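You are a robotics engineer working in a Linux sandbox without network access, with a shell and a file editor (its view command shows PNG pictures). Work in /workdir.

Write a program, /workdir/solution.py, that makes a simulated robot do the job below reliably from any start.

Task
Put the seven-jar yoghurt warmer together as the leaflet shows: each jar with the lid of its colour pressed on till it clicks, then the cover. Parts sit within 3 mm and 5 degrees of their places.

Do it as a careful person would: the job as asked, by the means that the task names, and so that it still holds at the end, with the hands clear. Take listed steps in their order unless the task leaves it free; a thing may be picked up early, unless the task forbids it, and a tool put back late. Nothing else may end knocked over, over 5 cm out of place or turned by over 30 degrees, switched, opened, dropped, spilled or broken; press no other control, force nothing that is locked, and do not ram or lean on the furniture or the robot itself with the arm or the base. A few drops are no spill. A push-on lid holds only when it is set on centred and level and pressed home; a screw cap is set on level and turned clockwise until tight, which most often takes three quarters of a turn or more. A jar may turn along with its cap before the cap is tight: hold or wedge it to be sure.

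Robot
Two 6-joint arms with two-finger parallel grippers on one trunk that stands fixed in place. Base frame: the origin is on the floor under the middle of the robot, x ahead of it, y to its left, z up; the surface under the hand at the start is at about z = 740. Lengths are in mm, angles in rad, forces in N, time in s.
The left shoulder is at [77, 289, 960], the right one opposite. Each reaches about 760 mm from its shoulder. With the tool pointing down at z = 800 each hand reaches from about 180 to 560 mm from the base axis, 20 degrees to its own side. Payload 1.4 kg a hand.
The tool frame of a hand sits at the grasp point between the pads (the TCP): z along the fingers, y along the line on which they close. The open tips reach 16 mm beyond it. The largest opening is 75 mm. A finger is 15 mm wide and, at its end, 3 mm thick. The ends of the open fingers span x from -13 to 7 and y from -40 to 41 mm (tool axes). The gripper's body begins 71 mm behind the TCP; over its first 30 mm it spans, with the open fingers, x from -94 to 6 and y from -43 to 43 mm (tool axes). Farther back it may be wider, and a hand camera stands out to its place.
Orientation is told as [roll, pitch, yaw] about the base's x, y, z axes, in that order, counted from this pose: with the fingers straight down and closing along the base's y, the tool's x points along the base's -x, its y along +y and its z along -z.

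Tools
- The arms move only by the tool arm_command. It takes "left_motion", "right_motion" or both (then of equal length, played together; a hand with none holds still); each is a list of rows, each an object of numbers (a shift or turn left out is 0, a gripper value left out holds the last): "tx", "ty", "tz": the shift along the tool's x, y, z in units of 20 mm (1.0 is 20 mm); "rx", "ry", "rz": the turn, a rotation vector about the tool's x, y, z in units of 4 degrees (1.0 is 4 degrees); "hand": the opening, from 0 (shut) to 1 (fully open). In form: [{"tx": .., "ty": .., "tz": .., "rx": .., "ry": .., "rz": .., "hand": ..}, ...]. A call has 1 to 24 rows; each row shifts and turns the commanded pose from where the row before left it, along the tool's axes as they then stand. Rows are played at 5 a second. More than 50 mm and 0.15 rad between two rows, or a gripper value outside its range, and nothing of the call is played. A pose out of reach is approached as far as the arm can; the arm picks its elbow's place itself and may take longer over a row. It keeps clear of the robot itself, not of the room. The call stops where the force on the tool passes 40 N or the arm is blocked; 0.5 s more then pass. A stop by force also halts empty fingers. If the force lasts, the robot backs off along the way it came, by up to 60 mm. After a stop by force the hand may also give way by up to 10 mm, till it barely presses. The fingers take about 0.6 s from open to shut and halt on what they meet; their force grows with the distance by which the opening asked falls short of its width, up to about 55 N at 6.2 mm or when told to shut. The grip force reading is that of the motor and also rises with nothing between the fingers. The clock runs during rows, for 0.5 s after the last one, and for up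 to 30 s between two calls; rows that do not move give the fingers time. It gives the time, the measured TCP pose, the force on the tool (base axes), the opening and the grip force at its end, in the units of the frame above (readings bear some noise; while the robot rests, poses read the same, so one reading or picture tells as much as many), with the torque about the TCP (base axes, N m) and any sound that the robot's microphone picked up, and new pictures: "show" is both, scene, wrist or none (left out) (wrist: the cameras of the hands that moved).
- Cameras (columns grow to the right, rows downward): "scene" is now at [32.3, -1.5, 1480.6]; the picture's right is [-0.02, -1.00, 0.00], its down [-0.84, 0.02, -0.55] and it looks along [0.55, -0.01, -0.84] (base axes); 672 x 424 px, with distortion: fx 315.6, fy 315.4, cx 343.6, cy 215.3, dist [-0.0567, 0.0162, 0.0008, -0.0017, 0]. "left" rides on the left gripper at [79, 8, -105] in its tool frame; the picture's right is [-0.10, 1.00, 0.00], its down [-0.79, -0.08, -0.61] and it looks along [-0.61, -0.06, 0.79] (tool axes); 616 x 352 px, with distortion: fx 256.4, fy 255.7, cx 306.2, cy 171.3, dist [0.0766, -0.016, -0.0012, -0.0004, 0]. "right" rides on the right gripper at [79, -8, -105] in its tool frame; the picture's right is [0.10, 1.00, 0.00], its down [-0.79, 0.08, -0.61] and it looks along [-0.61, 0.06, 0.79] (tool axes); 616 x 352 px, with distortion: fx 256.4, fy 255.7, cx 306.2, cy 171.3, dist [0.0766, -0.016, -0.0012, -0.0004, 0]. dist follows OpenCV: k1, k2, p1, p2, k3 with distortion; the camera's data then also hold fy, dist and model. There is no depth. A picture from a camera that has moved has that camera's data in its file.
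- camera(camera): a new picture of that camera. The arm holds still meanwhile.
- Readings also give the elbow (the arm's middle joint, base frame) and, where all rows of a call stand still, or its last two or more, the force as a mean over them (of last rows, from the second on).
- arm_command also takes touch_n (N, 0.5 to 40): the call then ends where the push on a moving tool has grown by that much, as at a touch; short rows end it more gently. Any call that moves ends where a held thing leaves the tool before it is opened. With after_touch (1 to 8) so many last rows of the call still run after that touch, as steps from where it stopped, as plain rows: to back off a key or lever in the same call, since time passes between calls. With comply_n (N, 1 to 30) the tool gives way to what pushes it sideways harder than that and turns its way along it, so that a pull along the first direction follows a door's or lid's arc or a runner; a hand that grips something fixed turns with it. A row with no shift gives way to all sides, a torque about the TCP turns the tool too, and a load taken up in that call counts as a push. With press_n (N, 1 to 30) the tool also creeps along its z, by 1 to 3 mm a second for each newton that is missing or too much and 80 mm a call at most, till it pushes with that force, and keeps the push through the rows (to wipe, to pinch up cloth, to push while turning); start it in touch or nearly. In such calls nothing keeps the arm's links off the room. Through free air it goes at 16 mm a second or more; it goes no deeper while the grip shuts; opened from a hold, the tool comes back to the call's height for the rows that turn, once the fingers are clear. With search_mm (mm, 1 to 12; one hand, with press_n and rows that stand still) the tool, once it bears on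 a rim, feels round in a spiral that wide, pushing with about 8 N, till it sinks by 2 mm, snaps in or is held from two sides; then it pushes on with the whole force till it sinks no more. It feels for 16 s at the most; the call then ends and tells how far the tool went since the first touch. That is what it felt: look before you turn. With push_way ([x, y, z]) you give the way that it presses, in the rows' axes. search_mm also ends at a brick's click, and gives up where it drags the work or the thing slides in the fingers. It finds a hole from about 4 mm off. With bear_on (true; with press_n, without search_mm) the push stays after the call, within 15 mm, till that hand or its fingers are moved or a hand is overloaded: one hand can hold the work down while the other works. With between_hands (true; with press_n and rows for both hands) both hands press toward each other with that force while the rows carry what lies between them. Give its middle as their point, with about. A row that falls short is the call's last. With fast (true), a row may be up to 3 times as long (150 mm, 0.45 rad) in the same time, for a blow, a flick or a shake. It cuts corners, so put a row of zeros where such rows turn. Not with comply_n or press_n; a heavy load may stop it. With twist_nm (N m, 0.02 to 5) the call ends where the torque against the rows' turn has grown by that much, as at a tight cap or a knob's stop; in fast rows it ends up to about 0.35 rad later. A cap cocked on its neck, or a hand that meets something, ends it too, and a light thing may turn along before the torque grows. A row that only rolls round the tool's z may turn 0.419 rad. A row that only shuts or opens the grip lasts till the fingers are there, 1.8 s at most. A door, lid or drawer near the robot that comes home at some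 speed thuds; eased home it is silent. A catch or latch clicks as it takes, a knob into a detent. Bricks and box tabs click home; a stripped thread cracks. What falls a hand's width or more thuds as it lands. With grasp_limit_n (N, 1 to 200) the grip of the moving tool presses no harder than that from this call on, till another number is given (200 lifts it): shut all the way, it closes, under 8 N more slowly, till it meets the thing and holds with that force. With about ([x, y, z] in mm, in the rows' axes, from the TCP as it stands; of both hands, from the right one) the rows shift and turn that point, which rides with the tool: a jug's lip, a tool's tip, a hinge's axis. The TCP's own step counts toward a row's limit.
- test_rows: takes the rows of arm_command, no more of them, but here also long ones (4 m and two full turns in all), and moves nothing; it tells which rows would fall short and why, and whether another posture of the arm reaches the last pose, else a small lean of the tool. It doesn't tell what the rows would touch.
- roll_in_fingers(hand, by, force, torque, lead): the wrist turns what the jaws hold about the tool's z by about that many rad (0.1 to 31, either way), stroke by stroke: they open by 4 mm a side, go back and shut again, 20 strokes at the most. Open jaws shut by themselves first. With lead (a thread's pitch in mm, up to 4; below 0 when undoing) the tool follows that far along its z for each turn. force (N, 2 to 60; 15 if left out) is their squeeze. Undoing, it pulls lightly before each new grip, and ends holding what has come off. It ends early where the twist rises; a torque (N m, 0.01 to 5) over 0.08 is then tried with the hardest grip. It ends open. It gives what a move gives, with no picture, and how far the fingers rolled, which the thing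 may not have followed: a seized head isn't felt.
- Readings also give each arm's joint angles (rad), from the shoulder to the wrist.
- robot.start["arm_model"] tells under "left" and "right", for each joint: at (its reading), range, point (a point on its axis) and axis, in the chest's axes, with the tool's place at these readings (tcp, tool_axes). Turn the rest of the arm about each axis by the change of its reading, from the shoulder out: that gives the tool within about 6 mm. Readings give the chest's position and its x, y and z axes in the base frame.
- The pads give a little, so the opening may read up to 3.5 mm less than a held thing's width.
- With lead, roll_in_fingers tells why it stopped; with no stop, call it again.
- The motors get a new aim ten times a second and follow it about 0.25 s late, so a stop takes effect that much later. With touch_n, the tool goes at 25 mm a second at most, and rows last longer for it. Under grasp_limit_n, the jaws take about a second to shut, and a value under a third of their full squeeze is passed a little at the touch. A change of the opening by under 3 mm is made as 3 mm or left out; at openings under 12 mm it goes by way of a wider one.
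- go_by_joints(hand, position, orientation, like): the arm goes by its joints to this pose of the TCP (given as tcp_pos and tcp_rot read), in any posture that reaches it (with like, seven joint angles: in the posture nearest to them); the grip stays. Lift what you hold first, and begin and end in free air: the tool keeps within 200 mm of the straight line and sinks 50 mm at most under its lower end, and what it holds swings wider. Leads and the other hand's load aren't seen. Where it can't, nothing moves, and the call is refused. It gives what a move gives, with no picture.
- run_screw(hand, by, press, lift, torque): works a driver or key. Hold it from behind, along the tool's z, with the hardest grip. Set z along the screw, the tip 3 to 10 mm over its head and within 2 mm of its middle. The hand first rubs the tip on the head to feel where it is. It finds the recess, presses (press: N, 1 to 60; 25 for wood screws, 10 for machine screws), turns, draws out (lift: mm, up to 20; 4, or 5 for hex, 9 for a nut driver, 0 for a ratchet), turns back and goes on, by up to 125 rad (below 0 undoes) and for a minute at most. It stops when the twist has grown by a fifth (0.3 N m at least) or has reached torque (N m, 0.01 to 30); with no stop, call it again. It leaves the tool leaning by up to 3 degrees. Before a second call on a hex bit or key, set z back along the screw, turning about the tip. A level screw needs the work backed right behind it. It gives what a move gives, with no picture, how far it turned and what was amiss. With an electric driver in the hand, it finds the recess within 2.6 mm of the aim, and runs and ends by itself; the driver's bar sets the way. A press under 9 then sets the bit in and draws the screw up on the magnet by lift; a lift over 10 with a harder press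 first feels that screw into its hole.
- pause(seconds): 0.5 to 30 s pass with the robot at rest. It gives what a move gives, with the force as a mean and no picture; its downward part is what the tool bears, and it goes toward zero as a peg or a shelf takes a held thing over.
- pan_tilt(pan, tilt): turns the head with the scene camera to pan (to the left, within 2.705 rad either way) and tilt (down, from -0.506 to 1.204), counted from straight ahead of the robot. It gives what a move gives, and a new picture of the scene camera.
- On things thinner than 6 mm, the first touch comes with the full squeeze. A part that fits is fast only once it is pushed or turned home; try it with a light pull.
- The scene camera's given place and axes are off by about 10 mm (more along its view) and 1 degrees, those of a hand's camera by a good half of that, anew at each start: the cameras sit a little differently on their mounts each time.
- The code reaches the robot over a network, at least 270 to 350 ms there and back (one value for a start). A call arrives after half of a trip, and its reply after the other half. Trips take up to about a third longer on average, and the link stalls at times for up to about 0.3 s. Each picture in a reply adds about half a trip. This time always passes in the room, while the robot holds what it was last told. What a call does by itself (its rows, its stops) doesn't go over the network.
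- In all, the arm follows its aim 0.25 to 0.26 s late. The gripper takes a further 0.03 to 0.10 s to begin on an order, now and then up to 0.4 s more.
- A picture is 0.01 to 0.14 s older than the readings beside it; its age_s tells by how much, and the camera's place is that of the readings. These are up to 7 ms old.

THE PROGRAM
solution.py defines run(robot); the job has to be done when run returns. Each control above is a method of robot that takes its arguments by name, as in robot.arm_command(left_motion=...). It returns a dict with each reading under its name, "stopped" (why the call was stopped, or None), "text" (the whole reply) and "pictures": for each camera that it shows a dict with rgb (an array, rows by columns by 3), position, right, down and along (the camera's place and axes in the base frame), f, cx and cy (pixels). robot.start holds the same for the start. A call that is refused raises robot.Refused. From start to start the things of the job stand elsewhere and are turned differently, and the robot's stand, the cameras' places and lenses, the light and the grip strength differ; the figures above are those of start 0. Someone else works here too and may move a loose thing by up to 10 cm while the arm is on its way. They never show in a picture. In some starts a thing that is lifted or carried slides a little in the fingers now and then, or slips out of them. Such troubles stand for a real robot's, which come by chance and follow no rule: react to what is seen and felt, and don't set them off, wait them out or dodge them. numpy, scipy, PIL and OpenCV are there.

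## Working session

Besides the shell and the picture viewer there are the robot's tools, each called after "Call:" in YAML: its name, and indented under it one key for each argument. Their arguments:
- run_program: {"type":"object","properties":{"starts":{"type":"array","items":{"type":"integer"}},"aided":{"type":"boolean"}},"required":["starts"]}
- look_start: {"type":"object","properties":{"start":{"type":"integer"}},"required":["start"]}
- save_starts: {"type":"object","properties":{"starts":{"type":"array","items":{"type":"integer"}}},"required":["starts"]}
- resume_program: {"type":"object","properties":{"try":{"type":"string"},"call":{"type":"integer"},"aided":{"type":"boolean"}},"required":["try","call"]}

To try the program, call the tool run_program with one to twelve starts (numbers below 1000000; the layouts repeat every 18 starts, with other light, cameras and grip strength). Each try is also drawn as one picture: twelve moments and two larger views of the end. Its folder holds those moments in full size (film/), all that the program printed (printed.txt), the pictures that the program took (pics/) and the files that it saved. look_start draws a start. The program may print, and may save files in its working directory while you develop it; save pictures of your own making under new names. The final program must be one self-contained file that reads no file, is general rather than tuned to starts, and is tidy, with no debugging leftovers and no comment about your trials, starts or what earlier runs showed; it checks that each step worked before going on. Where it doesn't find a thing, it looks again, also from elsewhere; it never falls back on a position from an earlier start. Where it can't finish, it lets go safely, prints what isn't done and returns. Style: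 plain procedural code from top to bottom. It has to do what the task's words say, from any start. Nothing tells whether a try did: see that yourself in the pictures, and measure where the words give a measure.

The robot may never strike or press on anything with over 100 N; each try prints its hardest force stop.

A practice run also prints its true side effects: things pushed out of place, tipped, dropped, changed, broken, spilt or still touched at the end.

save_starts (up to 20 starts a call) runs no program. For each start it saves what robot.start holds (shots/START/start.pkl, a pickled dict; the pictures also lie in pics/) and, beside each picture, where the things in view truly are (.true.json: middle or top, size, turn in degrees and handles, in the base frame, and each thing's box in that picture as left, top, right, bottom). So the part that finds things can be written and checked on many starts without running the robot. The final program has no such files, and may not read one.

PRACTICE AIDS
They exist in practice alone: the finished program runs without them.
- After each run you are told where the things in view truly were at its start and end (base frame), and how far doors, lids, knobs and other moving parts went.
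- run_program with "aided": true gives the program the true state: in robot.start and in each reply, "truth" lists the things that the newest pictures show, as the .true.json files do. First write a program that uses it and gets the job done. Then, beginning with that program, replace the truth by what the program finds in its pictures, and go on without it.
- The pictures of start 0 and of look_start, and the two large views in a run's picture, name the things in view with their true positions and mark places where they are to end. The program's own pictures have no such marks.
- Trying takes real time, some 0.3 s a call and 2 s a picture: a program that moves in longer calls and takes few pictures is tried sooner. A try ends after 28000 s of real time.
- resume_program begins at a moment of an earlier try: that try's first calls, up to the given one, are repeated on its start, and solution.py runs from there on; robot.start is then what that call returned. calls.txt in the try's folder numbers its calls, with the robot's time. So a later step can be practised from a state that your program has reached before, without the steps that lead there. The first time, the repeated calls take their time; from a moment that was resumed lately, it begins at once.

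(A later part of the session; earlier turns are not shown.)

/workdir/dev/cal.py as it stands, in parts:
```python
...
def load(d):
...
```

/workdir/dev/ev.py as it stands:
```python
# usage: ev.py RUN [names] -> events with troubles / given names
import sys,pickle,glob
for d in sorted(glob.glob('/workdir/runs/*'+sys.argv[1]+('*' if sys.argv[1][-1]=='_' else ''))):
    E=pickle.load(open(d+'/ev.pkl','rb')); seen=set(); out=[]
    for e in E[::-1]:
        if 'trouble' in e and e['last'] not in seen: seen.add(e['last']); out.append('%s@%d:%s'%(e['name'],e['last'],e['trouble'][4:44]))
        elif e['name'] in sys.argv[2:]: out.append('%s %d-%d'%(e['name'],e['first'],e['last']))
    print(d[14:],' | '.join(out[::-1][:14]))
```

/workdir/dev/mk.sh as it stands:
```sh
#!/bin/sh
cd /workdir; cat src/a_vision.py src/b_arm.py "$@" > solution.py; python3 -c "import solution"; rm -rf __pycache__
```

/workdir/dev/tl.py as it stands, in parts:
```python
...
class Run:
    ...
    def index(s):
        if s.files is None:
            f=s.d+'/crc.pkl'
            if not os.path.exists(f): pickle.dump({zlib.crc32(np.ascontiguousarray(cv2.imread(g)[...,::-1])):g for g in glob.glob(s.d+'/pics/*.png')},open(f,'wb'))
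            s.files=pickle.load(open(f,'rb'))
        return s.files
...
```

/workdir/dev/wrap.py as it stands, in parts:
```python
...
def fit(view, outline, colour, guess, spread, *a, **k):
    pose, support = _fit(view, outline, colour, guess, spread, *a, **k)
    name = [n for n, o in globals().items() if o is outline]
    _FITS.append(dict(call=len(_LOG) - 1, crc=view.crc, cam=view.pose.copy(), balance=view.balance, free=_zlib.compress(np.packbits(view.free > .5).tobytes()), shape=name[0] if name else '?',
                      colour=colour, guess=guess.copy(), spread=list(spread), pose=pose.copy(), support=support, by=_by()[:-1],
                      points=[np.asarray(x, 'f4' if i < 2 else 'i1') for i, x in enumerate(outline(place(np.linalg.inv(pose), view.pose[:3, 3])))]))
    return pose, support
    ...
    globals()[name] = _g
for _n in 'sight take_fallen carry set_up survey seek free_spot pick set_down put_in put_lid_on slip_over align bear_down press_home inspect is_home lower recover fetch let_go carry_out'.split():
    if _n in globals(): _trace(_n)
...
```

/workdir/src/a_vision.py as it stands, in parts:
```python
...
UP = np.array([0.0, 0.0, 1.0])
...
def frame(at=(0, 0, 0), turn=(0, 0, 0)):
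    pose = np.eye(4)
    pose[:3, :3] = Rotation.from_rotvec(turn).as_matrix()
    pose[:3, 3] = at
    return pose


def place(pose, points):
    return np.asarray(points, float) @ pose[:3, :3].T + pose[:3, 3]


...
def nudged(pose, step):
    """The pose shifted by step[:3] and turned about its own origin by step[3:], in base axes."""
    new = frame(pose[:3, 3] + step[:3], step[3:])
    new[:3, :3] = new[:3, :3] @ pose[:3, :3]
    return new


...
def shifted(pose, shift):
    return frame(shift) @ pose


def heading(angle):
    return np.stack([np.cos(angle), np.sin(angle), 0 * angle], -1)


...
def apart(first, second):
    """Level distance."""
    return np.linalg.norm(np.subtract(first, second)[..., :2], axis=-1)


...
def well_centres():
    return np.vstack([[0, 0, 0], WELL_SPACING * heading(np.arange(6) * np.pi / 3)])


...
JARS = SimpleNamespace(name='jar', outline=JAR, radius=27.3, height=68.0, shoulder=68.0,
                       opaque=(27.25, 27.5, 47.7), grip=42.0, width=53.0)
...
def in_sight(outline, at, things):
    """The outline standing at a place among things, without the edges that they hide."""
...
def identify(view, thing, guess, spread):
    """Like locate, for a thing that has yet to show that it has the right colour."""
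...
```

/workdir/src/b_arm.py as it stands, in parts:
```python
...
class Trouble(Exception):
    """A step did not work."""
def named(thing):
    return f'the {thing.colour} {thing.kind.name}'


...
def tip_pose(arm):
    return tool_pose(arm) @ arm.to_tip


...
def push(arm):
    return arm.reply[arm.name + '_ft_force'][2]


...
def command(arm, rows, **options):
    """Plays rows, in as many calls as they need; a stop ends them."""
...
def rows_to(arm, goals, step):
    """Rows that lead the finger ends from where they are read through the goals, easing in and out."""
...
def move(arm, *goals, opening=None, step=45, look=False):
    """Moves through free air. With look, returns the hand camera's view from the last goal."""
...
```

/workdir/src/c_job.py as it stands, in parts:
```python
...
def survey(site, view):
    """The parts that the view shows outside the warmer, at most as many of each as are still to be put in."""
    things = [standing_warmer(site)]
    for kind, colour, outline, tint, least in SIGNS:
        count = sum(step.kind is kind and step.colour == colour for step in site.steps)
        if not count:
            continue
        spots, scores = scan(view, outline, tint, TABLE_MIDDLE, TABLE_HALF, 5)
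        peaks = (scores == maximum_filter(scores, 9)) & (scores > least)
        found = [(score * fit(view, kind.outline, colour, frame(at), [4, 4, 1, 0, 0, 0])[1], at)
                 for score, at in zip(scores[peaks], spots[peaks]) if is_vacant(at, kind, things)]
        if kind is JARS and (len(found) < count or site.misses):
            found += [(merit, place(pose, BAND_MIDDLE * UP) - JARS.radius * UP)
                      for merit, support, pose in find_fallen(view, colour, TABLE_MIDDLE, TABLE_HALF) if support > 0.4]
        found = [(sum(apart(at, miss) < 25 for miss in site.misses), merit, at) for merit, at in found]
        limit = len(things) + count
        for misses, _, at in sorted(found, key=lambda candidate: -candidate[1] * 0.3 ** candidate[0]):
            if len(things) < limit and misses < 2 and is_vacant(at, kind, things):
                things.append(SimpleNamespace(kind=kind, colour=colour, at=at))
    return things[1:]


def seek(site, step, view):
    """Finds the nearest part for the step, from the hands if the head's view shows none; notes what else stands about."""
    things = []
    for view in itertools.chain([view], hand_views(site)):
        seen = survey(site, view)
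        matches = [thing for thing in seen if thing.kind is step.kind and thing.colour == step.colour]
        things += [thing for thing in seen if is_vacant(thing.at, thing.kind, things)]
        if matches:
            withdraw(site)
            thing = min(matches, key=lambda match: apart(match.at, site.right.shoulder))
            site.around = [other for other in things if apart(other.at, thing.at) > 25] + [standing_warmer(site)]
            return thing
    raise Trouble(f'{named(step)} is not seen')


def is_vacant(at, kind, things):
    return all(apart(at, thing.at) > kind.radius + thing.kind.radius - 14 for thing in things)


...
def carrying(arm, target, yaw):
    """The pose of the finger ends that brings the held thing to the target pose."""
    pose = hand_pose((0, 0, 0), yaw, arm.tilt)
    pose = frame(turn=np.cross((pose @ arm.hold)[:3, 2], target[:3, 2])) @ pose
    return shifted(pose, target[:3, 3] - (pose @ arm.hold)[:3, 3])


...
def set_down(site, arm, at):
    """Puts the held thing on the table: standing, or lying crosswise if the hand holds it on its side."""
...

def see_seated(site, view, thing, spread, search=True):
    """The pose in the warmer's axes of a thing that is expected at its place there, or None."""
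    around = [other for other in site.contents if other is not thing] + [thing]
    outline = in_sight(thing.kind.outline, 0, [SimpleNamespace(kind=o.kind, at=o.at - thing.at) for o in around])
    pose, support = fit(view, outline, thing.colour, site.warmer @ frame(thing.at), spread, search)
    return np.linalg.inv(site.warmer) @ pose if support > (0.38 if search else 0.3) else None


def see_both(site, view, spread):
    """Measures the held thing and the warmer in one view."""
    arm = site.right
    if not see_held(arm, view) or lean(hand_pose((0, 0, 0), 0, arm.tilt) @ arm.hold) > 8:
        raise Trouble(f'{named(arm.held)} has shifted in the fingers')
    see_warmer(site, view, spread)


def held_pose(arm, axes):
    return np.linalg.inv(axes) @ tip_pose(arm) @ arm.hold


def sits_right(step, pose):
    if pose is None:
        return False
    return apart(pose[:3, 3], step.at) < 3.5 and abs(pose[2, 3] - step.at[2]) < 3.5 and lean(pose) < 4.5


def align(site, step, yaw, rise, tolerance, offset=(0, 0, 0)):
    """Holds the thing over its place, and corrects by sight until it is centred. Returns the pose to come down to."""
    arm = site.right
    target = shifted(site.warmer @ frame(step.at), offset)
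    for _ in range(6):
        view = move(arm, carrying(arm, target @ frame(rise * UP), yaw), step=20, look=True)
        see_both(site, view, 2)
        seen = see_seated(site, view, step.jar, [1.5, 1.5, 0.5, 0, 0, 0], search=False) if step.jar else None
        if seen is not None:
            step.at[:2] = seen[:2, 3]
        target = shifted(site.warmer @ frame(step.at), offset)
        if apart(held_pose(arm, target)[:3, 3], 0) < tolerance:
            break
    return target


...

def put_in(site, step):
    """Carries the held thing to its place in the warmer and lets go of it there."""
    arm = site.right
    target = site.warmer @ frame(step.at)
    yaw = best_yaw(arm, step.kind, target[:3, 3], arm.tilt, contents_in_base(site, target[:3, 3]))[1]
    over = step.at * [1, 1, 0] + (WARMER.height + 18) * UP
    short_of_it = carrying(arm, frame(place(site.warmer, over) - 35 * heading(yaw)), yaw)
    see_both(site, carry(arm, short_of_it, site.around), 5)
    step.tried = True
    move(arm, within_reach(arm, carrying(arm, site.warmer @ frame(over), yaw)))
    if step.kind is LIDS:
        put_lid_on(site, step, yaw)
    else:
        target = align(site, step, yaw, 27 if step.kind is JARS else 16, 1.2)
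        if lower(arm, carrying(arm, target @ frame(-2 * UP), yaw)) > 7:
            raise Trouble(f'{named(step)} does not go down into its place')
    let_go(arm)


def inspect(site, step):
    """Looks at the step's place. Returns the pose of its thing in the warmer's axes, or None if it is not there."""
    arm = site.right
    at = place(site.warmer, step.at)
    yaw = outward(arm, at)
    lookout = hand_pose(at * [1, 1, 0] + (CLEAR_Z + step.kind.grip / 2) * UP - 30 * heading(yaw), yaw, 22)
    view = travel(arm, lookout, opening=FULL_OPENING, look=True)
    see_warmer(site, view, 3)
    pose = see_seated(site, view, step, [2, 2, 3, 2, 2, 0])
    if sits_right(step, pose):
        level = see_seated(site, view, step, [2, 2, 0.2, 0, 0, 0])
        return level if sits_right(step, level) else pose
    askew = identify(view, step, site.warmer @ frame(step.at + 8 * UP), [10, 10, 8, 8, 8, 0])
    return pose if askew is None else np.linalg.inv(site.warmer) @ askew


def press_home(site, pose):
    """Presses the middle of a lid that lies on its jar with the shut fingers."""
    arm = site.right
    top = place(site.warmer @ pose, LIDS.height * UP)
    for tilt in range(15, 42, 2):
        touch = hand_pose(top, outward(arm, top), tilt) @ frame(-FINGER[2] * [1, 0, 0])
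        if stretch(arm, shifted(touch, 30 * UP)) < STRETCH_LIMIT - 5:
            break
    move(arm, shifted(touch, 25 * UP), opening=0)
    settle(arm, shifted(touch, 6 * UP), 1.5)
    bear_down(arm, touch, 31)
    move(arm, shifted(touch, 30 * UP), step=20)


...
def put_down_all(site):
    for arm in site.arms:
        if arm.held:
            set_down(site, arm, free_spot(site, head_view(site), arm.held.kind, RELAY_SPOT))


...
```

View /workdir/tmp/a.png

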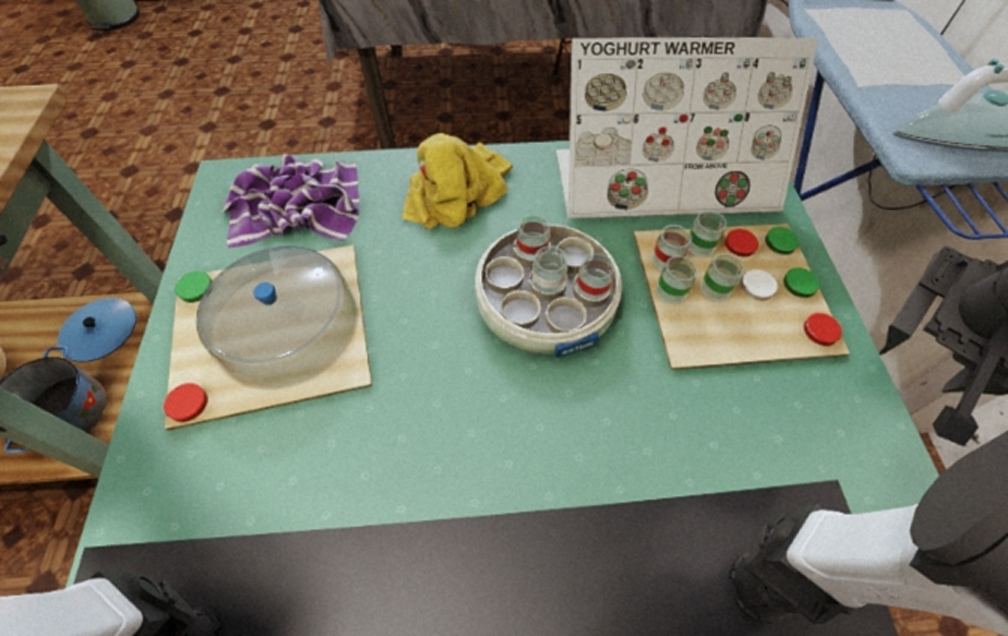

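```bash
cd /workdir && python3 - <<'E'
def sub(f,a,b):
    s=open(f).read(); assert s.count(a)==1,(f,a,s.count(a)); open(f,'w').write(s.replace(a,b))
def between(f,a,b,new):
    s=open(f).read(); i=s.index(a); j=s.index(b,i); open(f,'w').write(s[:i]+new+s[j:])
C='src/c_job.py'
between(C,'def see_seated(','def see_both(','''def see_seated(site, view, thing, spread, least, search=True):
    """The pose in the warmer's axes of a thing that is expected at its place there, or None if its support is less."""
    around = [other for other in site.contents if other is not thing] + [thing]
    outline = in_sight(thing.kind.outline, 0, [SimpleNamespace(kind=o.kind, at=o.at - thing.at) for o in around])
    pose, support = fit(view, outline, thing.colour, site.warmer @ frame(thing.at), spread, search)
    return np.linalg.inv(site.warmer) @ pose if support > least else None


def see_open_jar(site, view, step, least):
    """The pose of the jar that the step's lid belongs on; None if it does not show, or the step has no such jar."""
    return step.jar and see_seated(site, view, step.jar, [1.5, 1.5, 0.5, 0, 0, 0], least, search=False)


''')
between(C,'def align(','def put_in(','''def align(site, step, yaw, rise, tolerance, aside=0):
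    """Holds the thing over its place, and corrects by sight until it is centred. Returns the pose to come down to."""
    arm, offset = site.right, aside * heading(yaw + np.pi / 2)
    target = shifted(site.warmer @ frame(step.at), offset)
    for _ in range(6):
        view = move(arm, carrying(arm, target @ frame(rise * UP), yaw), step=20, look=True)
        see_both(site, view, 2)
        jar = see_open_jar(site, view, step, 0.3)
        if jar is not None:
            step.at[:2] = jar[:2, 3]
        target = shifted(site.warmer @ frame(step.at), offset)
        if apart(held_pose(arm, target)[:3, 3], 0) < tolerance:
            break
    return target


def hook_on(arm, target, yaw):
    """Dips the lid's near edge over the jar's neck, slides it ahead and levels it. Tells whether it has gone down."""
    def lid_at(ahead, rise, dip):
        step = np.r_[ahead * heading(yaw) + rise * UP, np.radians(dip) * heading(yaw - np.pi / 2)]
        return carrying(arm, nudged(target, step), yaw)

    for path in ([(-2.5, 13, 6), (-2.5, 8, 6)], [(2, 6.5, 6), (1, 3.5, 5)], [(0, 0.5, 0)]):
        if command(arm, rows_to(arm, [lid_at(*point) for point in path], 5)) or push(arm) > 8.5:
            break
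    return held_pose(arm, target)[2, 3] < 3


def bear_down(arm, pose, limit):
    """Pushes down at the pose, harder and harder, until a lid clicks or the push has reached the limit; eases off."""
    played = []
    for _ in range(12):
        rise = tip_pose(arm)[2, 3] - pose[2, 3]
        if arm.clicked or push(arm) > limit or rise < -12:
            break
        rows = rows_to(arm, [shifted(pose, (rise - 4) * UP)], 6)
        if command(arm, rows):
            return
        played += rows
    if played:
        command(arm, [{key: -sum(row[key] for row in played) / 4 for key in played[0]} for _ in range(4)])


def put_lid_on(site, step, yaw):
    """Sets the held lid on its jar and presses it; one that catches on the rim is lifted and tried a little aside."""
    arm = site.right
    for aside in (0, 0, 1.3, -1.3):
        target = align(site, step, yaw, 14, 1.2, aside)
        if hook_on(arm, target, yaw) and not arm.clicked:
            see_both(site, move(arm, look=True), 2)
            if sits_right(step, held_pose(arm, site.warmer)):
                return bear_down(arm, carrying(arm, site.warmer @ frame(step.at), yaw), 27)
        if arm.clicked:
            return None
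        move(arm, shifted(tip_pose(arm), 16 * UP), step=10)
    raise Trouble(f'{named(step)} does not go over its jar')


''')
between(C,'''    pose = see_seated(site, view, step, [2, 2, 3, 2, 2, 0])''','def press_home(','''    if see_open_jar(site, view, step, 0.53) is not None:
        return None
    pose = see_seated(site, view, step, [2, 2, 3, 2, 2, 0], 0.38 if step.kind is JARS else 0.52)
    if sits_right(step, pose):
        level = see_seated(site, view, step, [2, 2, 0.2, 0, 0, 0], 0.38)
        return level if sits_right(step, level) else pose
    askew = identify(view, step, site.warmer @ frame(step.at + 8 * UP), [10, 10, 8, 8, 8, 0])
    return pose if askew is None else np.linalg.inv(site.warmer) @ askew


''')
sub(C,'''        if arm.held:
            set_down(site, arm, free_spot''','''        if arm.held:
            site.steps[0].tried = False
            set_down(site, arm, free_spot''')
between(C,'''        found = [(sum(apart(at, miss)''','''    return things[1:]''','''        limit = len(things) + count
        for _, at in sorted(found, key=lambda candidate: -candidate[0]):
            if len(things) < limit and is_vacant(at, kind, things) and all(apart(at, miss) > 20 for miss in site.misses):
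                things.append(SimpleNamespace(kind=kind, colour=colour, at=at))
''')
sub(C,'''    raise Trouble(f'{named(step)} is not seen')''','''    site.misses = []
    raise Trouble(f'{named(step)} is not seen')''')
sub('dev/wrap.py',"put_lid_on slip_over","put_lid_on hook_on")
E
dev/mk.sh src/c_job.py dev/wrap.py
```

```text
(no output)
```

Call:
run_program:
  starts: [0,26,28,29,32,33,34,35]
  aided: true

```text
start 0: the program ran to its end; ended at 765 s after 329 calls; force stops 0; side effects: none; picture: runs/022_start0/film.png
truly, at the start (base frame, mm): jar warmer middle [513.0, -122.0, 769.0], turned -104.0 degrees; white banded jar middle [425.0, -343.0, 784.0], turned -90.0 degrees; red banded jar middle [425.0, -421.0, 784.0], turned -90.0 degrees; green banded jar middle [520.0, -343.0, 784.0], turned -90.0 degrees; red banded jar middle [425.0, -499.0, 784.0], turned -90.0 degrees; green banded jar middle [520.0, -421.0, 784.0], turned -90.0 degrees; red banded jar middle [615.0, -343.0, 784.0], turned -90.0 degrees; green banded jar middle [615.0, -421.0, 784.0], turned -90.0 degrees; warmer cover middle [512.0, 327.0, 797.0], turned -93.0 degrees; white snap lid middle [520.0, -499.0, 756.0], turned -90.0 degrees; red snap lid middle [425.0, -577.0, 756.0], turned -90.0 degrees; green snap lid middle [520.0, -577.0, 756.0], turned -90.0 degrees; red snap lid middle [411.0, 478.0, 756.0], turned -93.0 degrees; green snap lid middle [615.0, -577.0, 756.0], turned -90.0 degrees; red snap lid middle [615.0, -499.0, 756.0], turned -90.0 degrees; green snap lid middle [627.0, 467.0, 756.0], turned -93.0 degrees
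truly, at the end (base frame, mm): jar warmer middle [513.0, -122.0, 769.0], turned -104.0 degrees; white banded jar middle [515.0, -122.0, 806.0], turned -57.0 degrees; red banded jar middle [465.0, -176.0, 806.0], turned -54.0 degrees; green banded jar middle [446.0, -105.0, 806.0], turned -92.0 degrees; red banded jar middle [585.0, -140.0, 806.0], turned -46.0 degrees; green banded jar middle [534.0, -192.0, 806.0], turned -52.0 degrees; red banded jar middle [495.0, -54.0, 806.0], turned -18.0 degrees; green banded jar middle [565.0, -70.0, 806.0], turned -71.0 degrees; warmer cover middle [516.0, -123.0, 835.0], turned -170.0 degrees; white snap lid middle [515.0, -122.0, 837.0], turned -10.0 degrees; red snap lid middle [465.0, -176.0, 837.0], turned -10.0 degrees; green snap lid middle [446.0, -105.0, 837.0], turned -16.0 degrees; red snap lid middle [495.0, -54.0, 837.0], turned -173.0 degrees; green snap lid middle [534.0, -192.0, 837.0], turned -75.0 degrees; red snap lid middle [585.0, -140.0, 837.0], turned -83.0 degrees; green snap lid middle [565.0, -70.0, 837.0], turned -112.0 degrees
The warmer is put together.
cpu 74 calls 330

start 26: the program ran to its end; ended at 759 s after 338 calls; force stops 0; side effects: none; picture: runs/022_start26/film.png
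truly, at the start (base frame, mm): jar warmer middle [534.0, -134.0, 769.0], turned -75.0 degrees; white banded jar middle [425.0, -343.0, 784.0], turned -90.0 degrees; red banded jar middle [425.0, -421.0, 784.0], turned -90.0 degrees; green banded jar middle [520.0, -343.0, 784.0], turned -90.0 degrees; red banded jar middle [425.0, -499.0, 784.0], turned -90.0 degrees; green banded jar middle [520.0, -421.0, 784.0], turned -90.0 degrees; red banded jar middle [615.0, -343.0, 784.0], turned -90.0 degrees; green banded jar middle [615.0, -421.0, 784.0], turned -90.0 degrees; warmer cover middle [509.0, 294.0, 797.0], turned -81.0 degrees; white snap lid middle [520.0, -499.0, 756.0], turned -90.0 degrees; red snap lid middle [425.0, -577.0, 756.0], turned -90.0 degrees; green snap lid middle [520.0, -577.0, 756.0], turned -90.0 degrees; red snap lid middle [379.0, 421.0, 756.0], turned -81.0 degrees; green snap lid middle [615.0, -577.0, 756.0], turned -90.0 degrees; red snap lid middle [615.0, -499.0, 756.0], turned -90.0 degrees; green snap lid middle [592.0, 456.0, 756.0], turned -81.0 degrees
truly, at the end (base frame, mm): jar warmer middle [534.0, -133.0, 769.0], turned -75.0 degrees; white banded jar middle [535.0, -133.0, 806.0], turned -60.0 degrees; red banded jar middle [518.0, -203.0, 806.0], turned -54.0 degrees; green banded jar middle [467.0, -152.0, 806.0], turned -57.0 degrees; red banded jar middle [604.0, -113.0, 806.0], turned -41.0 degrees; green banded jar middle [586.0, -183.0, 806.0], turned -71.0 degrees; red banded jar middle [484.0, -83.0, 806.0], turned -74.0 degrees; green banded jar middle [553.0, -64.0, 806.0], turned -48.0 degrees; warmer cover middle [535.0, -133.0, 835.0], turned -136.0 degrees; white snap lid middle [535.0, -133.0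, 837.0], turned -42.0 degrees; red snap lid middle [518.0, -203.0, 837.0], turned -30.0 degrees; green snap lid middle [467.0, -152.0, 837.0], turned -44.0 degrees; red snap lid middle [484.0, -83.0, 837.0], turned 174.0 degrees; green snap lid middle [586.0, -183.0, 837.0], turned -41.0 degrees; red snap lid middle [604.0, -113.0, 837.0], turned -70.0 degrees; green snap lid middle [553.0, -64.0, 837.0], turned -174.0 degrees
Setback: the blue cover is not in the fingers.
The warmer is put together.
cpu 73 calls 339

start 28: the program ran to its end; ended at 773 s after 348 calls; force stops 0; side effects: none; picture: runs/022_start28/film.png
truly, at the start (base frame, mm): jar warmer middle [530.0, -122.0, 769.0], turned -90.0 degrees; white banded jar middle [425.0, -343.0, 784.0], turned -90.0 degrees; red banded jar middle [425.0, -421.0, 784.0], turned -90.0 degrees; green banded jar middle [520.0, -343.0, 784.0], turned -90.0 degrees; red banded jar middle [425.0, -499.0, 784.0], turned -90.0 degrees; green banded jar middle [520.0, -421.0, 784.0], turned -90.0 degrees; red banded jar middle [615.0, -343.0, 784.0], turned -90.0 degrees; green banded jar middle [615.0, -421.0, 784.0], turned -90.0 degrees; warmer cover middle [517.0, 273.0, 797.0], turned -80.0 degrees; white snap lid middle [520.0, -499.0, 756.0], turned -90.0 degrees; red snap lid middle [425.0, -577.0, 756.0], turned -90.0 degrees; green snap lid middle [520.0, -577.0, 756.0], turned -90.0 degrees; red snap lid middle [385.0, 398.0, 756.0], turned -80.0 degrees; green snap lid middle [615.0, -577.0, 756.0], turned -90.0 degrees; red snap lid middle [615.0, -499.0, 756.0], turned -90.0 degrees; green snap lid middle [598.0, 436.0, 756.0], turned -80.0 degrees
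truly, at the end (base frame, mm): jar warmer middle [530.0, -122.0, 769.0], turned -90.0 degrees; white banded jar middle [533.0, -122.0, 806.0], turned -32.0 degrees; red banded jar middle [495.0, -184.0, 806.0], turned -55.0 degrees; green banded jar middle [459.0, -121.0, 806.0], turned -84.0 degrees; red banded jar middle [603.0, -122.0, 806.0], turned -37.0 degrees; green banded jar middle [567.0, -184.0, 806.0], turned -97.0 degrees; red banded jar middle [496.0, -59.0, 806.0], turned -81.0 degrees; green banded jar middle [568.0, -60.0, 806.0], turned -57.0 degrees; warmer cover middle [532.0, -122.0, 835.0], turned -155.0 degrees; white snap lid middle [533.0, -122.0, 837.0], turned -54.0 degrees; red snap lid middle [495.0, -184.0, 837.0], turned -47.0 degrees; green snap lid middle [459.0, -121.0, 837.0], turned 2.0 degrees; red snap lid middle [496.0, -59.0, 837.0], turned -136.0 degrees; green snap lid middle [567.0, -184.0, 837.0], turned -64.0 degrees; red snap lid middle [603.0, -122.0, 837.0], turned -66.0 degrees; green snap lid middle [568.0, -60.0, 837.0], turned -91.0 degrees
The warmer is put together.
cpu 71 calls 349

start 29: the program ran to its end; ended at 816 s after 359 calls; force stops 0; side effects: none; picture: runs/022_start29/film.png
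truly, at the start (base frame, mm): jar warmer middle [511.0, -139.0, 769.0], turned -107.0 degrees; white banded jar middle [425.0, -343.0, 784.0], turned -90.0 degrees; red banded jar middle [425.0, -421.0, 784.0], turned -90.0 degrees; green banded jar middle [520.0, -343.0, 784.0], turned -90.0 degrees; red banded jar middle [425.0, -499.0, 784.0], turned -90.0 degrees; green banded jar middle [520.0, -421.0, 784.0], turned -90.0 degrees; red banded jar middle [615.0, -343.0, 784.0], turned -90.0 degrees; green banded jar middle [615.0, -421.0, 784.0], turned -90.0 degrees; warmer cover middle [503.0, 314.0, 797.0], turned -85.0 degrees; white snap lid middle [520.0, -499.0, 756.0], turned -90.0 degrees; red snap lid middle [425.0, -577.0, 756.0], turned -90.0 degrees; green snap lid middle [520.0, -577.0, 756.0], turned -90.0 degrees; red snap lid middle [382.0, 449.0, 756.0], turned -85.0 degrees; green snap lid middle [615.0, -577.0, 756.0], turned -90.0 degrees; red snap lid middle [615.0, -499.0, 756.0], turned -90.0 degrees; green snap lid middle [598.0, 469.0, 756.0], turned -85.0 degrees
truly, at the end (base frame, mm): jar warmer middle [511.0, -139.0, 769.0], turned -107.0 degrees; white banded jar middle [513.0, -139.0, 806.0], turned -58.0 degrees; red banded jar middle [459.0, -189.0, 806.0], turned -54.0 degrees; green banded jar middle [444.0, -119.0, 806.0], turned -98.0 degrees; red banded jar middle [581.0, -160.0, 806.0], turned -45.0 degrees; green banded jar middle [528.0, -210.0, 806.0], turned -53.0 degrees; red banded jar middle [497.0, -70.0, 806.0], turned -27.0 degrees; green banded jar middle [566.0, -91.0, 806.0], turned -74.0 degrees; warmer cover middle [512.0, -138.0, 835.0], turned -168.0 degrees; white snap lid middle [513.0, -139.0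, 837.0], turned -15.0 degrees; red snap lid middle [459.0, -189.0, 837.0], turned -10.0 degrees; green snap lid middle [444.0, -119.0, 837.0], turned -16.0 degrees; red snap lid middle [497.0, -70.0, 837.0], turned -164.0 degrees; green snap lid middle [528.0, -210.0, 837.0], turned -16.0 degrees; red snap lid middle [581.0, -160.0, 837.0], turned -84.0 degrees; green snap lid middle [566.0, -91.0, 837.0], turned -102.0 degrees
The warmer is put together.
cpu 76 calls 360

start 32: the program ran to its end; ended at 791 s after 339 calls; force stops 0; side effects: none; picture: runs/022_start32/film.png
truly, at the start (base frame, mm): jar warmer middle [526.0, -146.0, 769.0], turned -77.0 degrees; white banded jar middle [425.0, -343.0, 784.0], turned -90.0 degrees; red banded jar middle [425.0, -421.0, 784.0], turned -90.0 degrees; green banded jar middle [520.0, -343.0, 784.0], turned -90.0 degrees; red banded jar middle [425.0, -499.0, 784.0], turned -90.0 degrees; green banded jar middle [520.0, -421.0, 784.0], turned -90.0 degrees; red banded jar middle [615.0, -343.0, 784.0], turned -90.0 degrees; green banded jar middle [615.0, -421.0, 784.0], turned -90.0 degrees; warmer cover middle [488.0, 307.0, 797.0], turned -97.0 degrees; white snap lid middle [520.0, -499.0, 756.0], turned -90.0 degrees; red snap lid middle [425.0, -577.0, 756.0], turned -90.0 degrees; green snap lid middle [520.0, -577.0, 756.0], turned -90.0 degrees; red snap lid middle [400.0, 466.0, 756.0], turned -97.0 degrees; green snap lid middle [615.0, -577.0, 756.0], turned -90.0 degrees; red snap lid middle [615.0, -499.0, 756.0], turned -90.0 degrees; green snap lid middle [614.0, 438.0, 756.0], turned -97.0 degrees
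truly, at the end (base frame, mm): jar warmer middle [526.0, -146.0, 769.0], turned -77.0 degrees; white banded jar middle [528.0, -146.0, 806.0], turned -62.0 degrees; red banded jar middle [507.0, -214.0, 806.0], turned -61.0 degrees; green banded jar middle [457.0, -162.0, 806.0], turned -69.0 degrees; red banded jar middle [598.0, -131.0, 806.0], turned -44.0 degrees; green banded jar middle [576.0, -199.0, 806.0], turned -74.0 degrees; red banded jar middle [479.0, -93.0, 806.0], turned -74.0 degrees; green banded jar middle [549.0, -77.0, 806.0], turned -44.0 degrees; warmer cover middle [528.0, -146.0, 835.0], turned -177.0 degrees; white snap lid middle [528.0, -146.0, 837.0], turned -43.0 degrees; red snap lid middle [507.0, -214.0, 837.0], turned -37.0 degrees; green snap lid middle [457.0, -162.0, 837.0], turned -44.0 degrees; red snap lid middle [479.0, -93.0, 837.0], turned 148.0 degrees; green snap lid middle [576.0, -199.0, 837.0], turned -48.0 degrees; red snap lid middle [598.0, -131.0, 837.0], turned -47.0 degrees; green snap lid middle [549.0, -77.0, 837.0], turned -144.0 degrees
Setback: the red lid has moved.
The warmer is put together.
cpu 71 calls 340

start 33: the program ran to its end; ended at 813 s after 346 calls; force stops 0; side effects: none; picture: runs/022_start33/film.png
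truly, at the start (base frame, mm): jar warmer middle [499.0, -74.0, 769.0], turned -94.0 degrees; white banded jar middle [425.0, -293.0, 784.0], turned -90.0 degrees; red banded jar middle [425.0, -371.0, 784.0], turned -90.0 degrees; green banded jar middle [520.0, -293.0, 784.0], turned -90.0 degrees; red banded jar middle [425.0, -449.0, 784.0], turned -90.0 degrees; green banded jar middle [520.0, -371.0, 784.0], turned -90.0 degrees; red banded jar middle [615.0, -293.0, 784.0], turned -90.0 degrees; green banded jar middle [615.0, -371.0, 784.0], turned -90.0 degrees; warmer cover middle [515.0, 315.0, 797.0], turned -88.0 degrees; white snap lid middle [520.0, -449.0, 756.0], turned -90.0 degrees; red snap lid middle [425.0, -527.0, 756.0], turned -90.0 degrees; green snap lid middle [520.0, -527.0, 756.0], turned -90.0 degrees; red snap lid middle [402.0, 458.0, 756.0], turned -88.0 degrees; green snap lid middle [615.0, -527.0, 756.0], turned -90.0 degrees; red snap lid middle [615.0, -449.0, 756.0], turned -90.0 degrees; green snap lid middle [618.0, 465.0, 756.0], turned -88.0 degrees
truly, at the end (base frame, mm): jar warmer middle [499.0, -74.0, 769.0], turned -94.0 degrees; white banded jar middle [500.0, -73.0, 806.0], turned -53.0 degrees; red banded jar middle [460.0, -134.0, 806.0], turned -55.0 degrees; green banded jar middle [428.0, -69.0, 806.0], turned -93.0 degrees; red banded jar middle [572.0, -80.0, 806.0], turned -47.0 degrees; green banded jar middle [531.0, -139.0, 806.0], turned -47.0 degrees; red banded jar middle [468.0, -9.0, 806.0], turned -15.0 degrees; green banded jar middle [542.0, -14.0, 806.0], turned -66.0 degrees; warmer cover middle [500.0, -74.0, 835.0], turned -162.0 degrees; white snap lid middle [500.0, -73.0, 837.0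], turned -15.0 degrees; red snap lid middle [460.0, -134.0, 837.0], turned -5.0 degrees; green snap lid middle [428.0, -69.0, 837.0], turned -11.0 degrees; red snap lid middle [468.0, -9.0, 837.0], turned -155.0 degrees; green snap lid middle [531.0, -139.0, 837.0], turned -68.0 degrees; red snap lid middle [572.0, -80.0, 837.0], turned -76.0 degrees; green snap lid middle [542.0, -14.0, 837.0], turned -97.0 degrees
Setback: the white lid has moved.
Setback: the white lid has shifted in the fingers.
The warmer is put together.
cpu 79 calls 347

start 34: the program ran to its end; ended at 801 s after 348 calls; force stops 0; side effects: none; picture: runs/022_start34/film.png
truly, at the start (base frame, mm): jar warmer middle [512.0, -129.0, 769.0], turned -72.0 degrees; white banded jar middle [425.0, -343.0, 784.0], turned -90.0 degrees; red banded jar middle [425.0, -421.0, 784.0], turned -90.0 degrees; green banded jar middle [520.0, -343.0, 784.0], turned -90.0 degrees; red banded jar middle [425.0, -499.0, 784.0], turned -90.0 degrees; green banded jar middle [520.0, -421.0, 784.0], turned -90.0 degrees; red banded jar middle [615.0, -343.0, 784.0], turned -90.0 degrees; green banded jar middle [615.0, -421.0, 784.0], turned -90.0 degrees; warmer cover middle [515.0, 310.0, 797.0], turned -86.0 degrees; white snap lid middle [520.0, -499.0, 756.0], turned -90.0 degrees; red snap lid middle [425.0, -577.0, 756.0], turned -90.0 degrees; green snap lid middle [520.0, -577.0, 756.0], turned -90.0 degrees; red snap lid middle [398.0, 449.0, 756.0], turned -86.0 degrees; green snap lid middle [615.0, -577.0, 756.0], turned -90.0 degrees; red snap lid middle [615.0, -499.0, 756.0], turned -90.0 degrees; green snap lid middle [614.0, 462.0, 756.0], turned -86.0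 degrees
truly, at the end (base frame, mm): jar warmer middle [512.0, -129.0, 769.0], turned -72.0 degrees; white banded jar middle [514.0, -129.0, 806.0], turned -58.0 degrees; red banded jar middle [498.0, -199.0, 806.0], turned -43.0 degrees; green banded jar middle [446.0, -152.0, 806.0], turned -64.0 degrees; red banded jar middle [582.0, -107.0, 806.0], turned -41.0 degrees; green banded jar middle [567.0, -177.0, 806.0], turned -72.0 degrees; red banded jar middle [461.0, -81.0, 806.0], turned -61.0 degrees; green banded jar middle [529.0, -59.0, 806.0], turned -41.0 degrees; warmer cover middle [515.0, -128.0, 835.0], turned -163.0 degrees; white snap lid middle [514.0, -129.0, 837.0], turned -40.0 degrees; red snap lid middle [498.0, -199.0, 837.0], turned -29.0 degrees; green snap lid middle [446.0, -152.0, 837.0], turned -37.0 degrees; red snap lid middle [461.0, -81.0, 837.0], turned 174.0 degrees; green snap lid middle [567.0, -177.0, 837.0], turned -45.0 degrees; red snap lid middle [582.0, -107.0, 837.0], turned -50.0 degrees; green snap lid middle [529.0, -59.0, 837.0], turned -132.0 degrees
Setback: the red lid has moved.
The warmer is put together.
cpu 73 calls 349

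start 35: the program ran to its end; ended at 806 s after 342 calls; force stops 0; side effects: none; picture: runs/022_start35/film.png
truly, at the start (base frame, mm): jar warmer middle [493.0, -121.0, 769.0], turned -92.0 degrees; white banded jar middle [425.0, -343.0, 784.0], turned -90.0 degrees; red banded jar middle [425.0, -421.0, 784.0], turned -90.0 degrees; green banded jar middle [520.0, -343.0, 784.0], turned -90.0 degrees; red banded jar middle [425.0, -499.0, 784.0], turned -90.0 degrees; green banded jar middle [520.0, -421.0, 784.0], turned -90.0 degrees; red banded jar middle [615.0, -343.0, 784.0], turned -90.0 degrees; green banded jar middle [615.0, -421.0, 784.0], turned -90.0 degrees; warmer cover middle [517.0, 288.0, 797.0], turned -89.0 degrees; white snap lid middle [520.0, -499.0, 756.0], turned -90.0 degrees; red snap lid middle [425.0, -577.0, 756.0], turned -90.0 degrees; green snap lid middle [520.0, -577.0, 756.0], turned -90.0 degrees; red snap lid middle [407.0, 432.0, 756.0], turned -89.0 degrees; green snap lid middle [615.0, -577.0, 756.0], turned -90.0 degrees; red snap lid middle [615.0, -499.0, 756.0], turned -90.0 degrees; green snap lid middle [623.0, 435.0, 756.0], turned -89.0 degrees
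truly, at the end (base frame, mm): jar warmer middle [493.0, -121.0, 769.0], turned -92.0 degrees; white banded jar middle [495.0, -122.0, 806.0], turned -25.0 degrees; red banded jar middle [456.0, -181.0, 806.0], turned -57.0 degrees; green banded jar middle [423.0, -119.0, 806.0], turned -81.0 degrees; red banded jar middle [567.0, -125.0, 806.0], turned -43.0 degrees; green banded jar middle [528.0, -185.0, 806.0], turned -42.0 degrees; red banded jar middle [461.0, -58.0, 806.0], turned -69.0 degrees; green banded jar middle [533.0, -61.0, 806.0], turned -61.0 degrees; warmer cover middle [494.0, -121.0, 835.0], turned -164.0 degrees; white snap lid middle [495.0, -122.0, 837.0], turned -58.0 degrees; red snap lid middle [456.0, -181.0, 837.0], turned -51.0 degrees; green snap lid middle [423.0, -119.0, 837.0], turned -1.0 degrees; red snap lid middle [461.0, -58.0, 837.0], turned -149.0 degrees; green snap lid middle [528.0, -185.0, 837.0], turned -59.0 degrees; red snap lid middle [567.0, -125.0, 837.0], turned -76.0 degrees; green snap lid middle [533.0, -61.0, 837.0], turned -146.0 degrees
The warmer is put together.
cpu 70 calls 343
```

View /workdir/runs/022_start0/film.png

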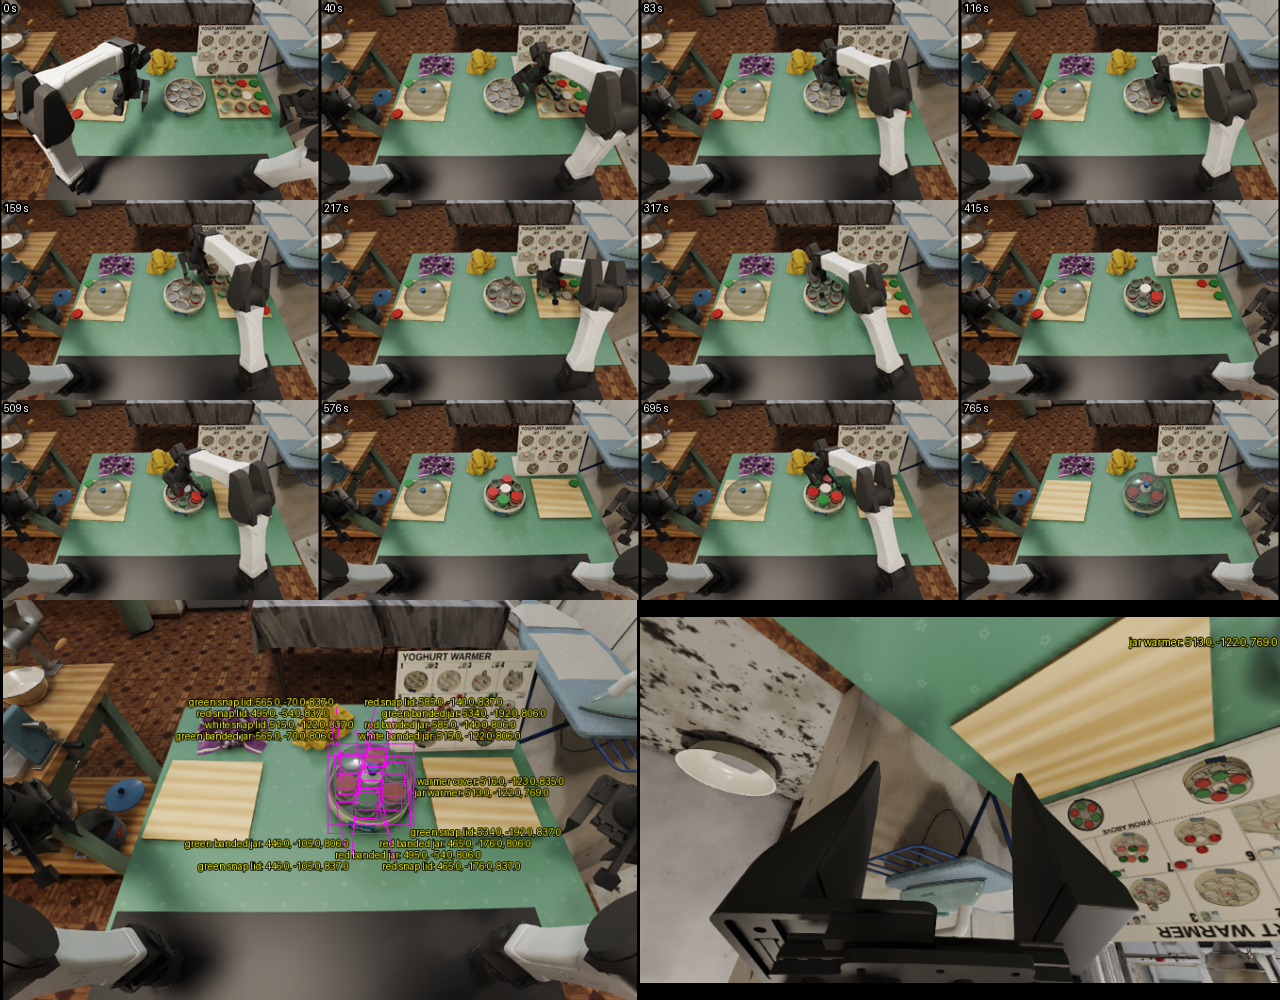

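```bash
cd /workdir && ls runs/022_start0 runs/022_start0/film; cat > dev/acc.py <<'E'
# final true offsets of the parts from their wells, from the last truth of aided runs
import sys; sys.path.insert(0,'/workdir/dev')
from tl import *
A=[];Cv=[]
for d in sorted(sum([glob.glob('/workdir/runs/'+a+'*') for a in sys.argv[1:]],[])):
    R=Run(d); last={}
    T=[r['truth'] for _,_,r in R.log if r.get('truth') and sum('banded' in t['name'] for t in r['truth'])==7][-1]
    w=[t for t in T if t['name']=='jar warmer'][0]; yaw=np.radians(w['yaw']-90); W=np.linalg.inv(frame(np.r_[w['centre'][:2],0],yaw*UP))
    J=place(W,[t['centre'] for t in T if 'banded' in t['name']])[:,:2]; wells=well_centres()[:,:2]
    k=np.argmin(np.linalg.norm(J[:,None]-wells,axis=-1),1); e=J-wells[k]; A.append(e)
    c=[place(W,t['centre'])[:2] for t in T if 'cover' in t['name'] and apart(t['centre'],w['centre'])<20]; Cv+=c
    print(d[14:],''.join(t['name'][0] for t in np.array([t for t in T if 'banded' in t['name']])[np.argsort(k)]),'mean',e.mean(0),'max %.1f'%np.linalg.norm(e-[-2,0],axis=1).max(),'cover',np.array(c)-[-2,0] if c else '')
A=np.vstack(A); print(A.mean(0),A.std(0),np.mean(Cv,0),np.std(Cv,0))
E
python3 dev/acc.py 022 020; python3 dev/ev.py 022_ | cut -c1-200
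```

```text
runs/022_start0:
calls.txt
ev.pkl
film
film.png
pics
printed.txt
rec.pkl
solution.py

runs/022_start0/film:
00_0s.png
01_40s.png
02_83s.png
03_116s.png
04_159s.png
05_217s.png
06_317s.png
07_415s.png
08_509s.png
09_576s.png
10_695s.png
11_765s.png
020_start0 wgrgrgr mean [-2.22  0.63] max 1.5 cover 
020_start1 wgrgrgr mean [-2.24  0.46] max 1.7 cover [[0.02 0.28]]
020_start25 wgrgrgr mean [-1.6   0.02] max 1.6 cover [[-1.14 -0.41]]
020_start26 wgrgrgr mean [-1.17  0.61] max 2.5 cover 
020_start27 wgrgrgr mean [-1.96 -0.42] max 1.4 cover [[-0.16  0.56]]
020_start31 wgrgrgr mean [-1.71  0.65] max 2.1 cover [[0.43 1.59]]
022_start0 wgrgrgr mean [-2.11  0.21] max 1.7 cover [[-1.15  0.24]]
022_start26 wgrgrgr mean [-1.24  0.33] max 1.9 cover [[1.03 0.26]]
022_start28 wgrgrgr mean [-1.57 -0.29] max 1.4 cover [[0. 0.]]
022_start29 wgrgrgr mean [-1.71  0.22] max 1.3 cover [[ 1.34 -1.25]]
022_start32 wgrgrgr mean [-1.67  0.39] max 1.6 cover [[0.05 0.45]]
022_start33 wgrgrgr mean [-1.14 -0.08] max 1.6 cover [[ 1.   -0.07]]
022_start34 wgrgrgr mean [-1.72  0.71] max 1.5 cover [[-1.16 -0.02]]
022_start35 wgrgrgr mean [-1.73  0.51] max 1.4 cover [[ 1.   -0.03]]
[-1.7   0.28] [0.73 0.7 ] [-1.9   0.13] [0.86 0.63]
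022_start0 
022_start26 carry@320:blue cover is not in the fingers
022_start28 
022_start29 
022_start32 pick@201:red lid has moved
022_start33 pick@123:white lid has moved | align@134:white lid has shifted in the fingers
022_start34 pick@213:red lid has moved
022_start35 
```

```bash
cd /workdir && python3 dev/lg.py 022_start33 122 135 | grep -v "survey\|find_fallen\|see_warmer" | cut -c1-150; python3 dev/lg.py 022_start26 317 324 x | cut -c1-170; cat > dev/hk.py <<'E'
import sys; sys.path.insert(0,'/workdir/dev')
from tl import *
for d in sorted(sum([glob.glob('/workdir/runs/'+a+'*') for a in sys.argv[1:]],[])):
    R=Run(d); E=pickle.load(open(d+'/ev.pkl','rb'))
    F=lambda e:max(R.log[i][2]['right_ft_force'][2] for i in range(e['first'],e['last']+1))
    print(d[14:],'hooks',''.join('+' if e.get('result') else '-' for e in E if e['name']=='hook_on'),'F',[round(F(e)) for e in E if e['name']=='hook_on'],'press',[round(F(e)) for e in E if e['name']=='bear_down'],'tips',sum(e['name']=='press_home' for e in E),
      'looks',[e['last']-e['first'] for e in E if e['name']=='align'])
E
python3 dev/hk.py 022
```

```text
122 327s fetch>pick>lower r6 [520.5 -448.6 774.8] F[0 0 0] g74.6 |wl 520,-449,750 t0
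123 328s fetch>pick.m r2 [520.5 -448.6 774.8] F[0 0 0] g74.6 |wl 520,-449,750 t0
  follow LID 0.43 n104 [515.3 -449.4 751.9] d[-0.1 -0.8 -0. ] lean 12.8
124 332s withdraw>travel.m r14 [252. -487.4 990. ] F[0 -1 0] g74.6
125 0s recover>head_view
  recover ? 0.55 n1833 [496.5 -74.2 741.5] d[-3.3 -1.4 0.9] lean 1.3
126 0s carry_out>fetch>head_view
127 339s sight>travel.m r11 [481.4 -440.9 887.7] F[-3 1 0] g74.6 |wl 520,-449,750 t0
  identify LID 0.22 n104 [527.9 -454.4 735.3] d[-2.1 0.6 -11.7] lean 0.0
  identify LID 0.22 n104 [528.5 -454.6 735.1] d[0.6 -0.2 -0.1] lean 0.0
  identify LID 0.67 n104 [516.8 -449.9 749.9] d[-13.2 5.1 -4.1] lean 12.7
  identify LID 0.67 n104 [516.8 -449.9 749.9] d[-0.1 0. 0.1] lean 12.8
128 343s fetch>pick.m r8 [522.3 -448.8 795. ] F[0 0 0] g74.6 |wl 520,-449,750 t0
  follow LID 0.51 n104 [514.9 -448.5 752.4] d[-1.8 1.4 2.5] lean 13.1
129 345s fetch>pick>lower r5 [521.2 -448.7 776.1] F[-1 1 2] g74.6 |wl 520,-449,750 t0
130 346s fetch>pick.m r2 [521.1 -448.6 776. ] F[0 -1 1] g74.6 |wl 520,-449,750 t0
  follow LID 0.45 n104 [515.9 -448.4 751.9] d[1. 0.2 -0.6] lean 12.7
131 349s fetch>pick>grip r1 [521.1 -448.8 775.1] F[2 0 3] g56.2 |wl 520,-449,750 t0
132 354s put_in>carry.m r23 [480.4 -103.3 888.9] F[-2 0 -2] g56.2 |wl 480,-104,856 t13 |rj 460,-133,772 t0
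  see_held LID 0.48 n104 [478.1 -100.9 864.9] d[0.2 0.5 -0.1] lean 1.8
133 356s carry_out>put_in.m r2 [499.5 -75.4 887. ] F[-4 -1 -1] g56.2 |wl 501,-77,854 t12 |wj 500,-73,772 t0
134 358s put_lid_on>align.m r4 [499.2 -75.2 869.9] F[0 0 1] g56.2 |wl 500,-77,837 t12 |wj 500,-73,772 t0
  see_held LID 0.42 n104 [498.6 -74. 845.4] d[1.2 -0.3 -0.1] lean 0.6
  see_held LID 0.58 n104 [497.3 -75.1 843.8] d[-0.1 -1.4 -1.8] lean 11.1
  see_held LID 0.59 n104 [497.3 -75.1 843.8] d[0. 0. -0.] lean 11.3
317 711s fetch>pick>lower l8 [506.4 294. 838. ] F[0 0 1] g46.9 |wv 509,295,750 t0
318 712s fetch>pick.m l2 [506.3 294. 838. ] F[2 0 0] g46.9 |wv 509,295,750 t0
319 714s fetch>pick>grip l1 [505.4 295.3 836.6] F[-2 0 0] g30.8 |wv 509,294,750 t0
320 717s set_down>carry.m l17 [376.6 129.3 860.5] F[3 -1 -1] g0.0 STOP row 10 (left hand): the held thing left the tool; the comma
321 721s withdraw>travel.m l17 [243.6 483.7 986.1] F[2 1 2] g0.0
322 0s recover>head_view
323 0s carry_out>fetch>head_view
022_start0 hooks +++++++ F [1, 1, 3, 0, 1, 0, 2] press [17, 12, 18, 16, 16, 18, 14] tips 0 looks [2, 1, 1, 2, 3, 2, 3, 3, 1, 1, 2, 2, 3, 2, 1]
022_start26 hooks ++++-+++ F [1, 2, 1, 2, 10, 6, 1, 0] press [17, 14, 20, 16, 19, 17, 14] tips 0 looks [1, 1, 5, 1, 4, 2, 1, 1, 2, 2, 2, 1, 3, 2, 2, 2]
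022_start28 hooks +++++++ F [0, 1, 0, 1, 0, 1, 0] press [22, 14, 20, 18, 19, 16, 17] tips 0 looks [1, 2, 3, 1, 1, 4, 5, 1, 3, 3, 1, 1, 3, 2, 4]
022_start29 hooks +++++++ F [1, 1, 2, 1, 1, 1, 2] press [18, 18, 13, 22, 20, 14, 21] tips 0 looks [2, 1, 2, 2, 3, 2, 5, 2, 3, 3, 2, 4, 2, 5, 5]
022_start32 hooks +++++++ F [1, 1, 3, 1, 1, 2, 0] press [13, 20, 19, 19, 24, 18, 20] tips 0 looks [1, 2, 1, 1, 3, 1, 2, 1, 2, 1, 1, 1, 3, 3, 1]
022_start33 hooks +++++++ F [0, 1, 1, 1, 1, 1, 1] press [11, 17, 15, 15, 16, 17, 13] tips 0 looks [1, 1, 2, 4, 2, 2, 1, 1, 1, 2, 2, 1, 2, 1, 3, 3]
022_start34 hooks +++++++ F [1, 6, 0, 1, 1, 1, 1] press [19, 12, 18, 10, 20, 16, 17] tips 0 looks [1, 3, 1, 6, 1, 6, 3, 1, 1, 1, 2, 3, 2, 2, 3]
022_start35 hooks +-++++++ F [1, 9, 1, 0, 2, 2, 0, 0] press [12, 15, 19, 18, 18, 17, 21] tips 0 looks [2, 1, 2, 1, 2, 1, 1, 2, 1, 2, 1, 1, 2, 1, 3, 6]
```

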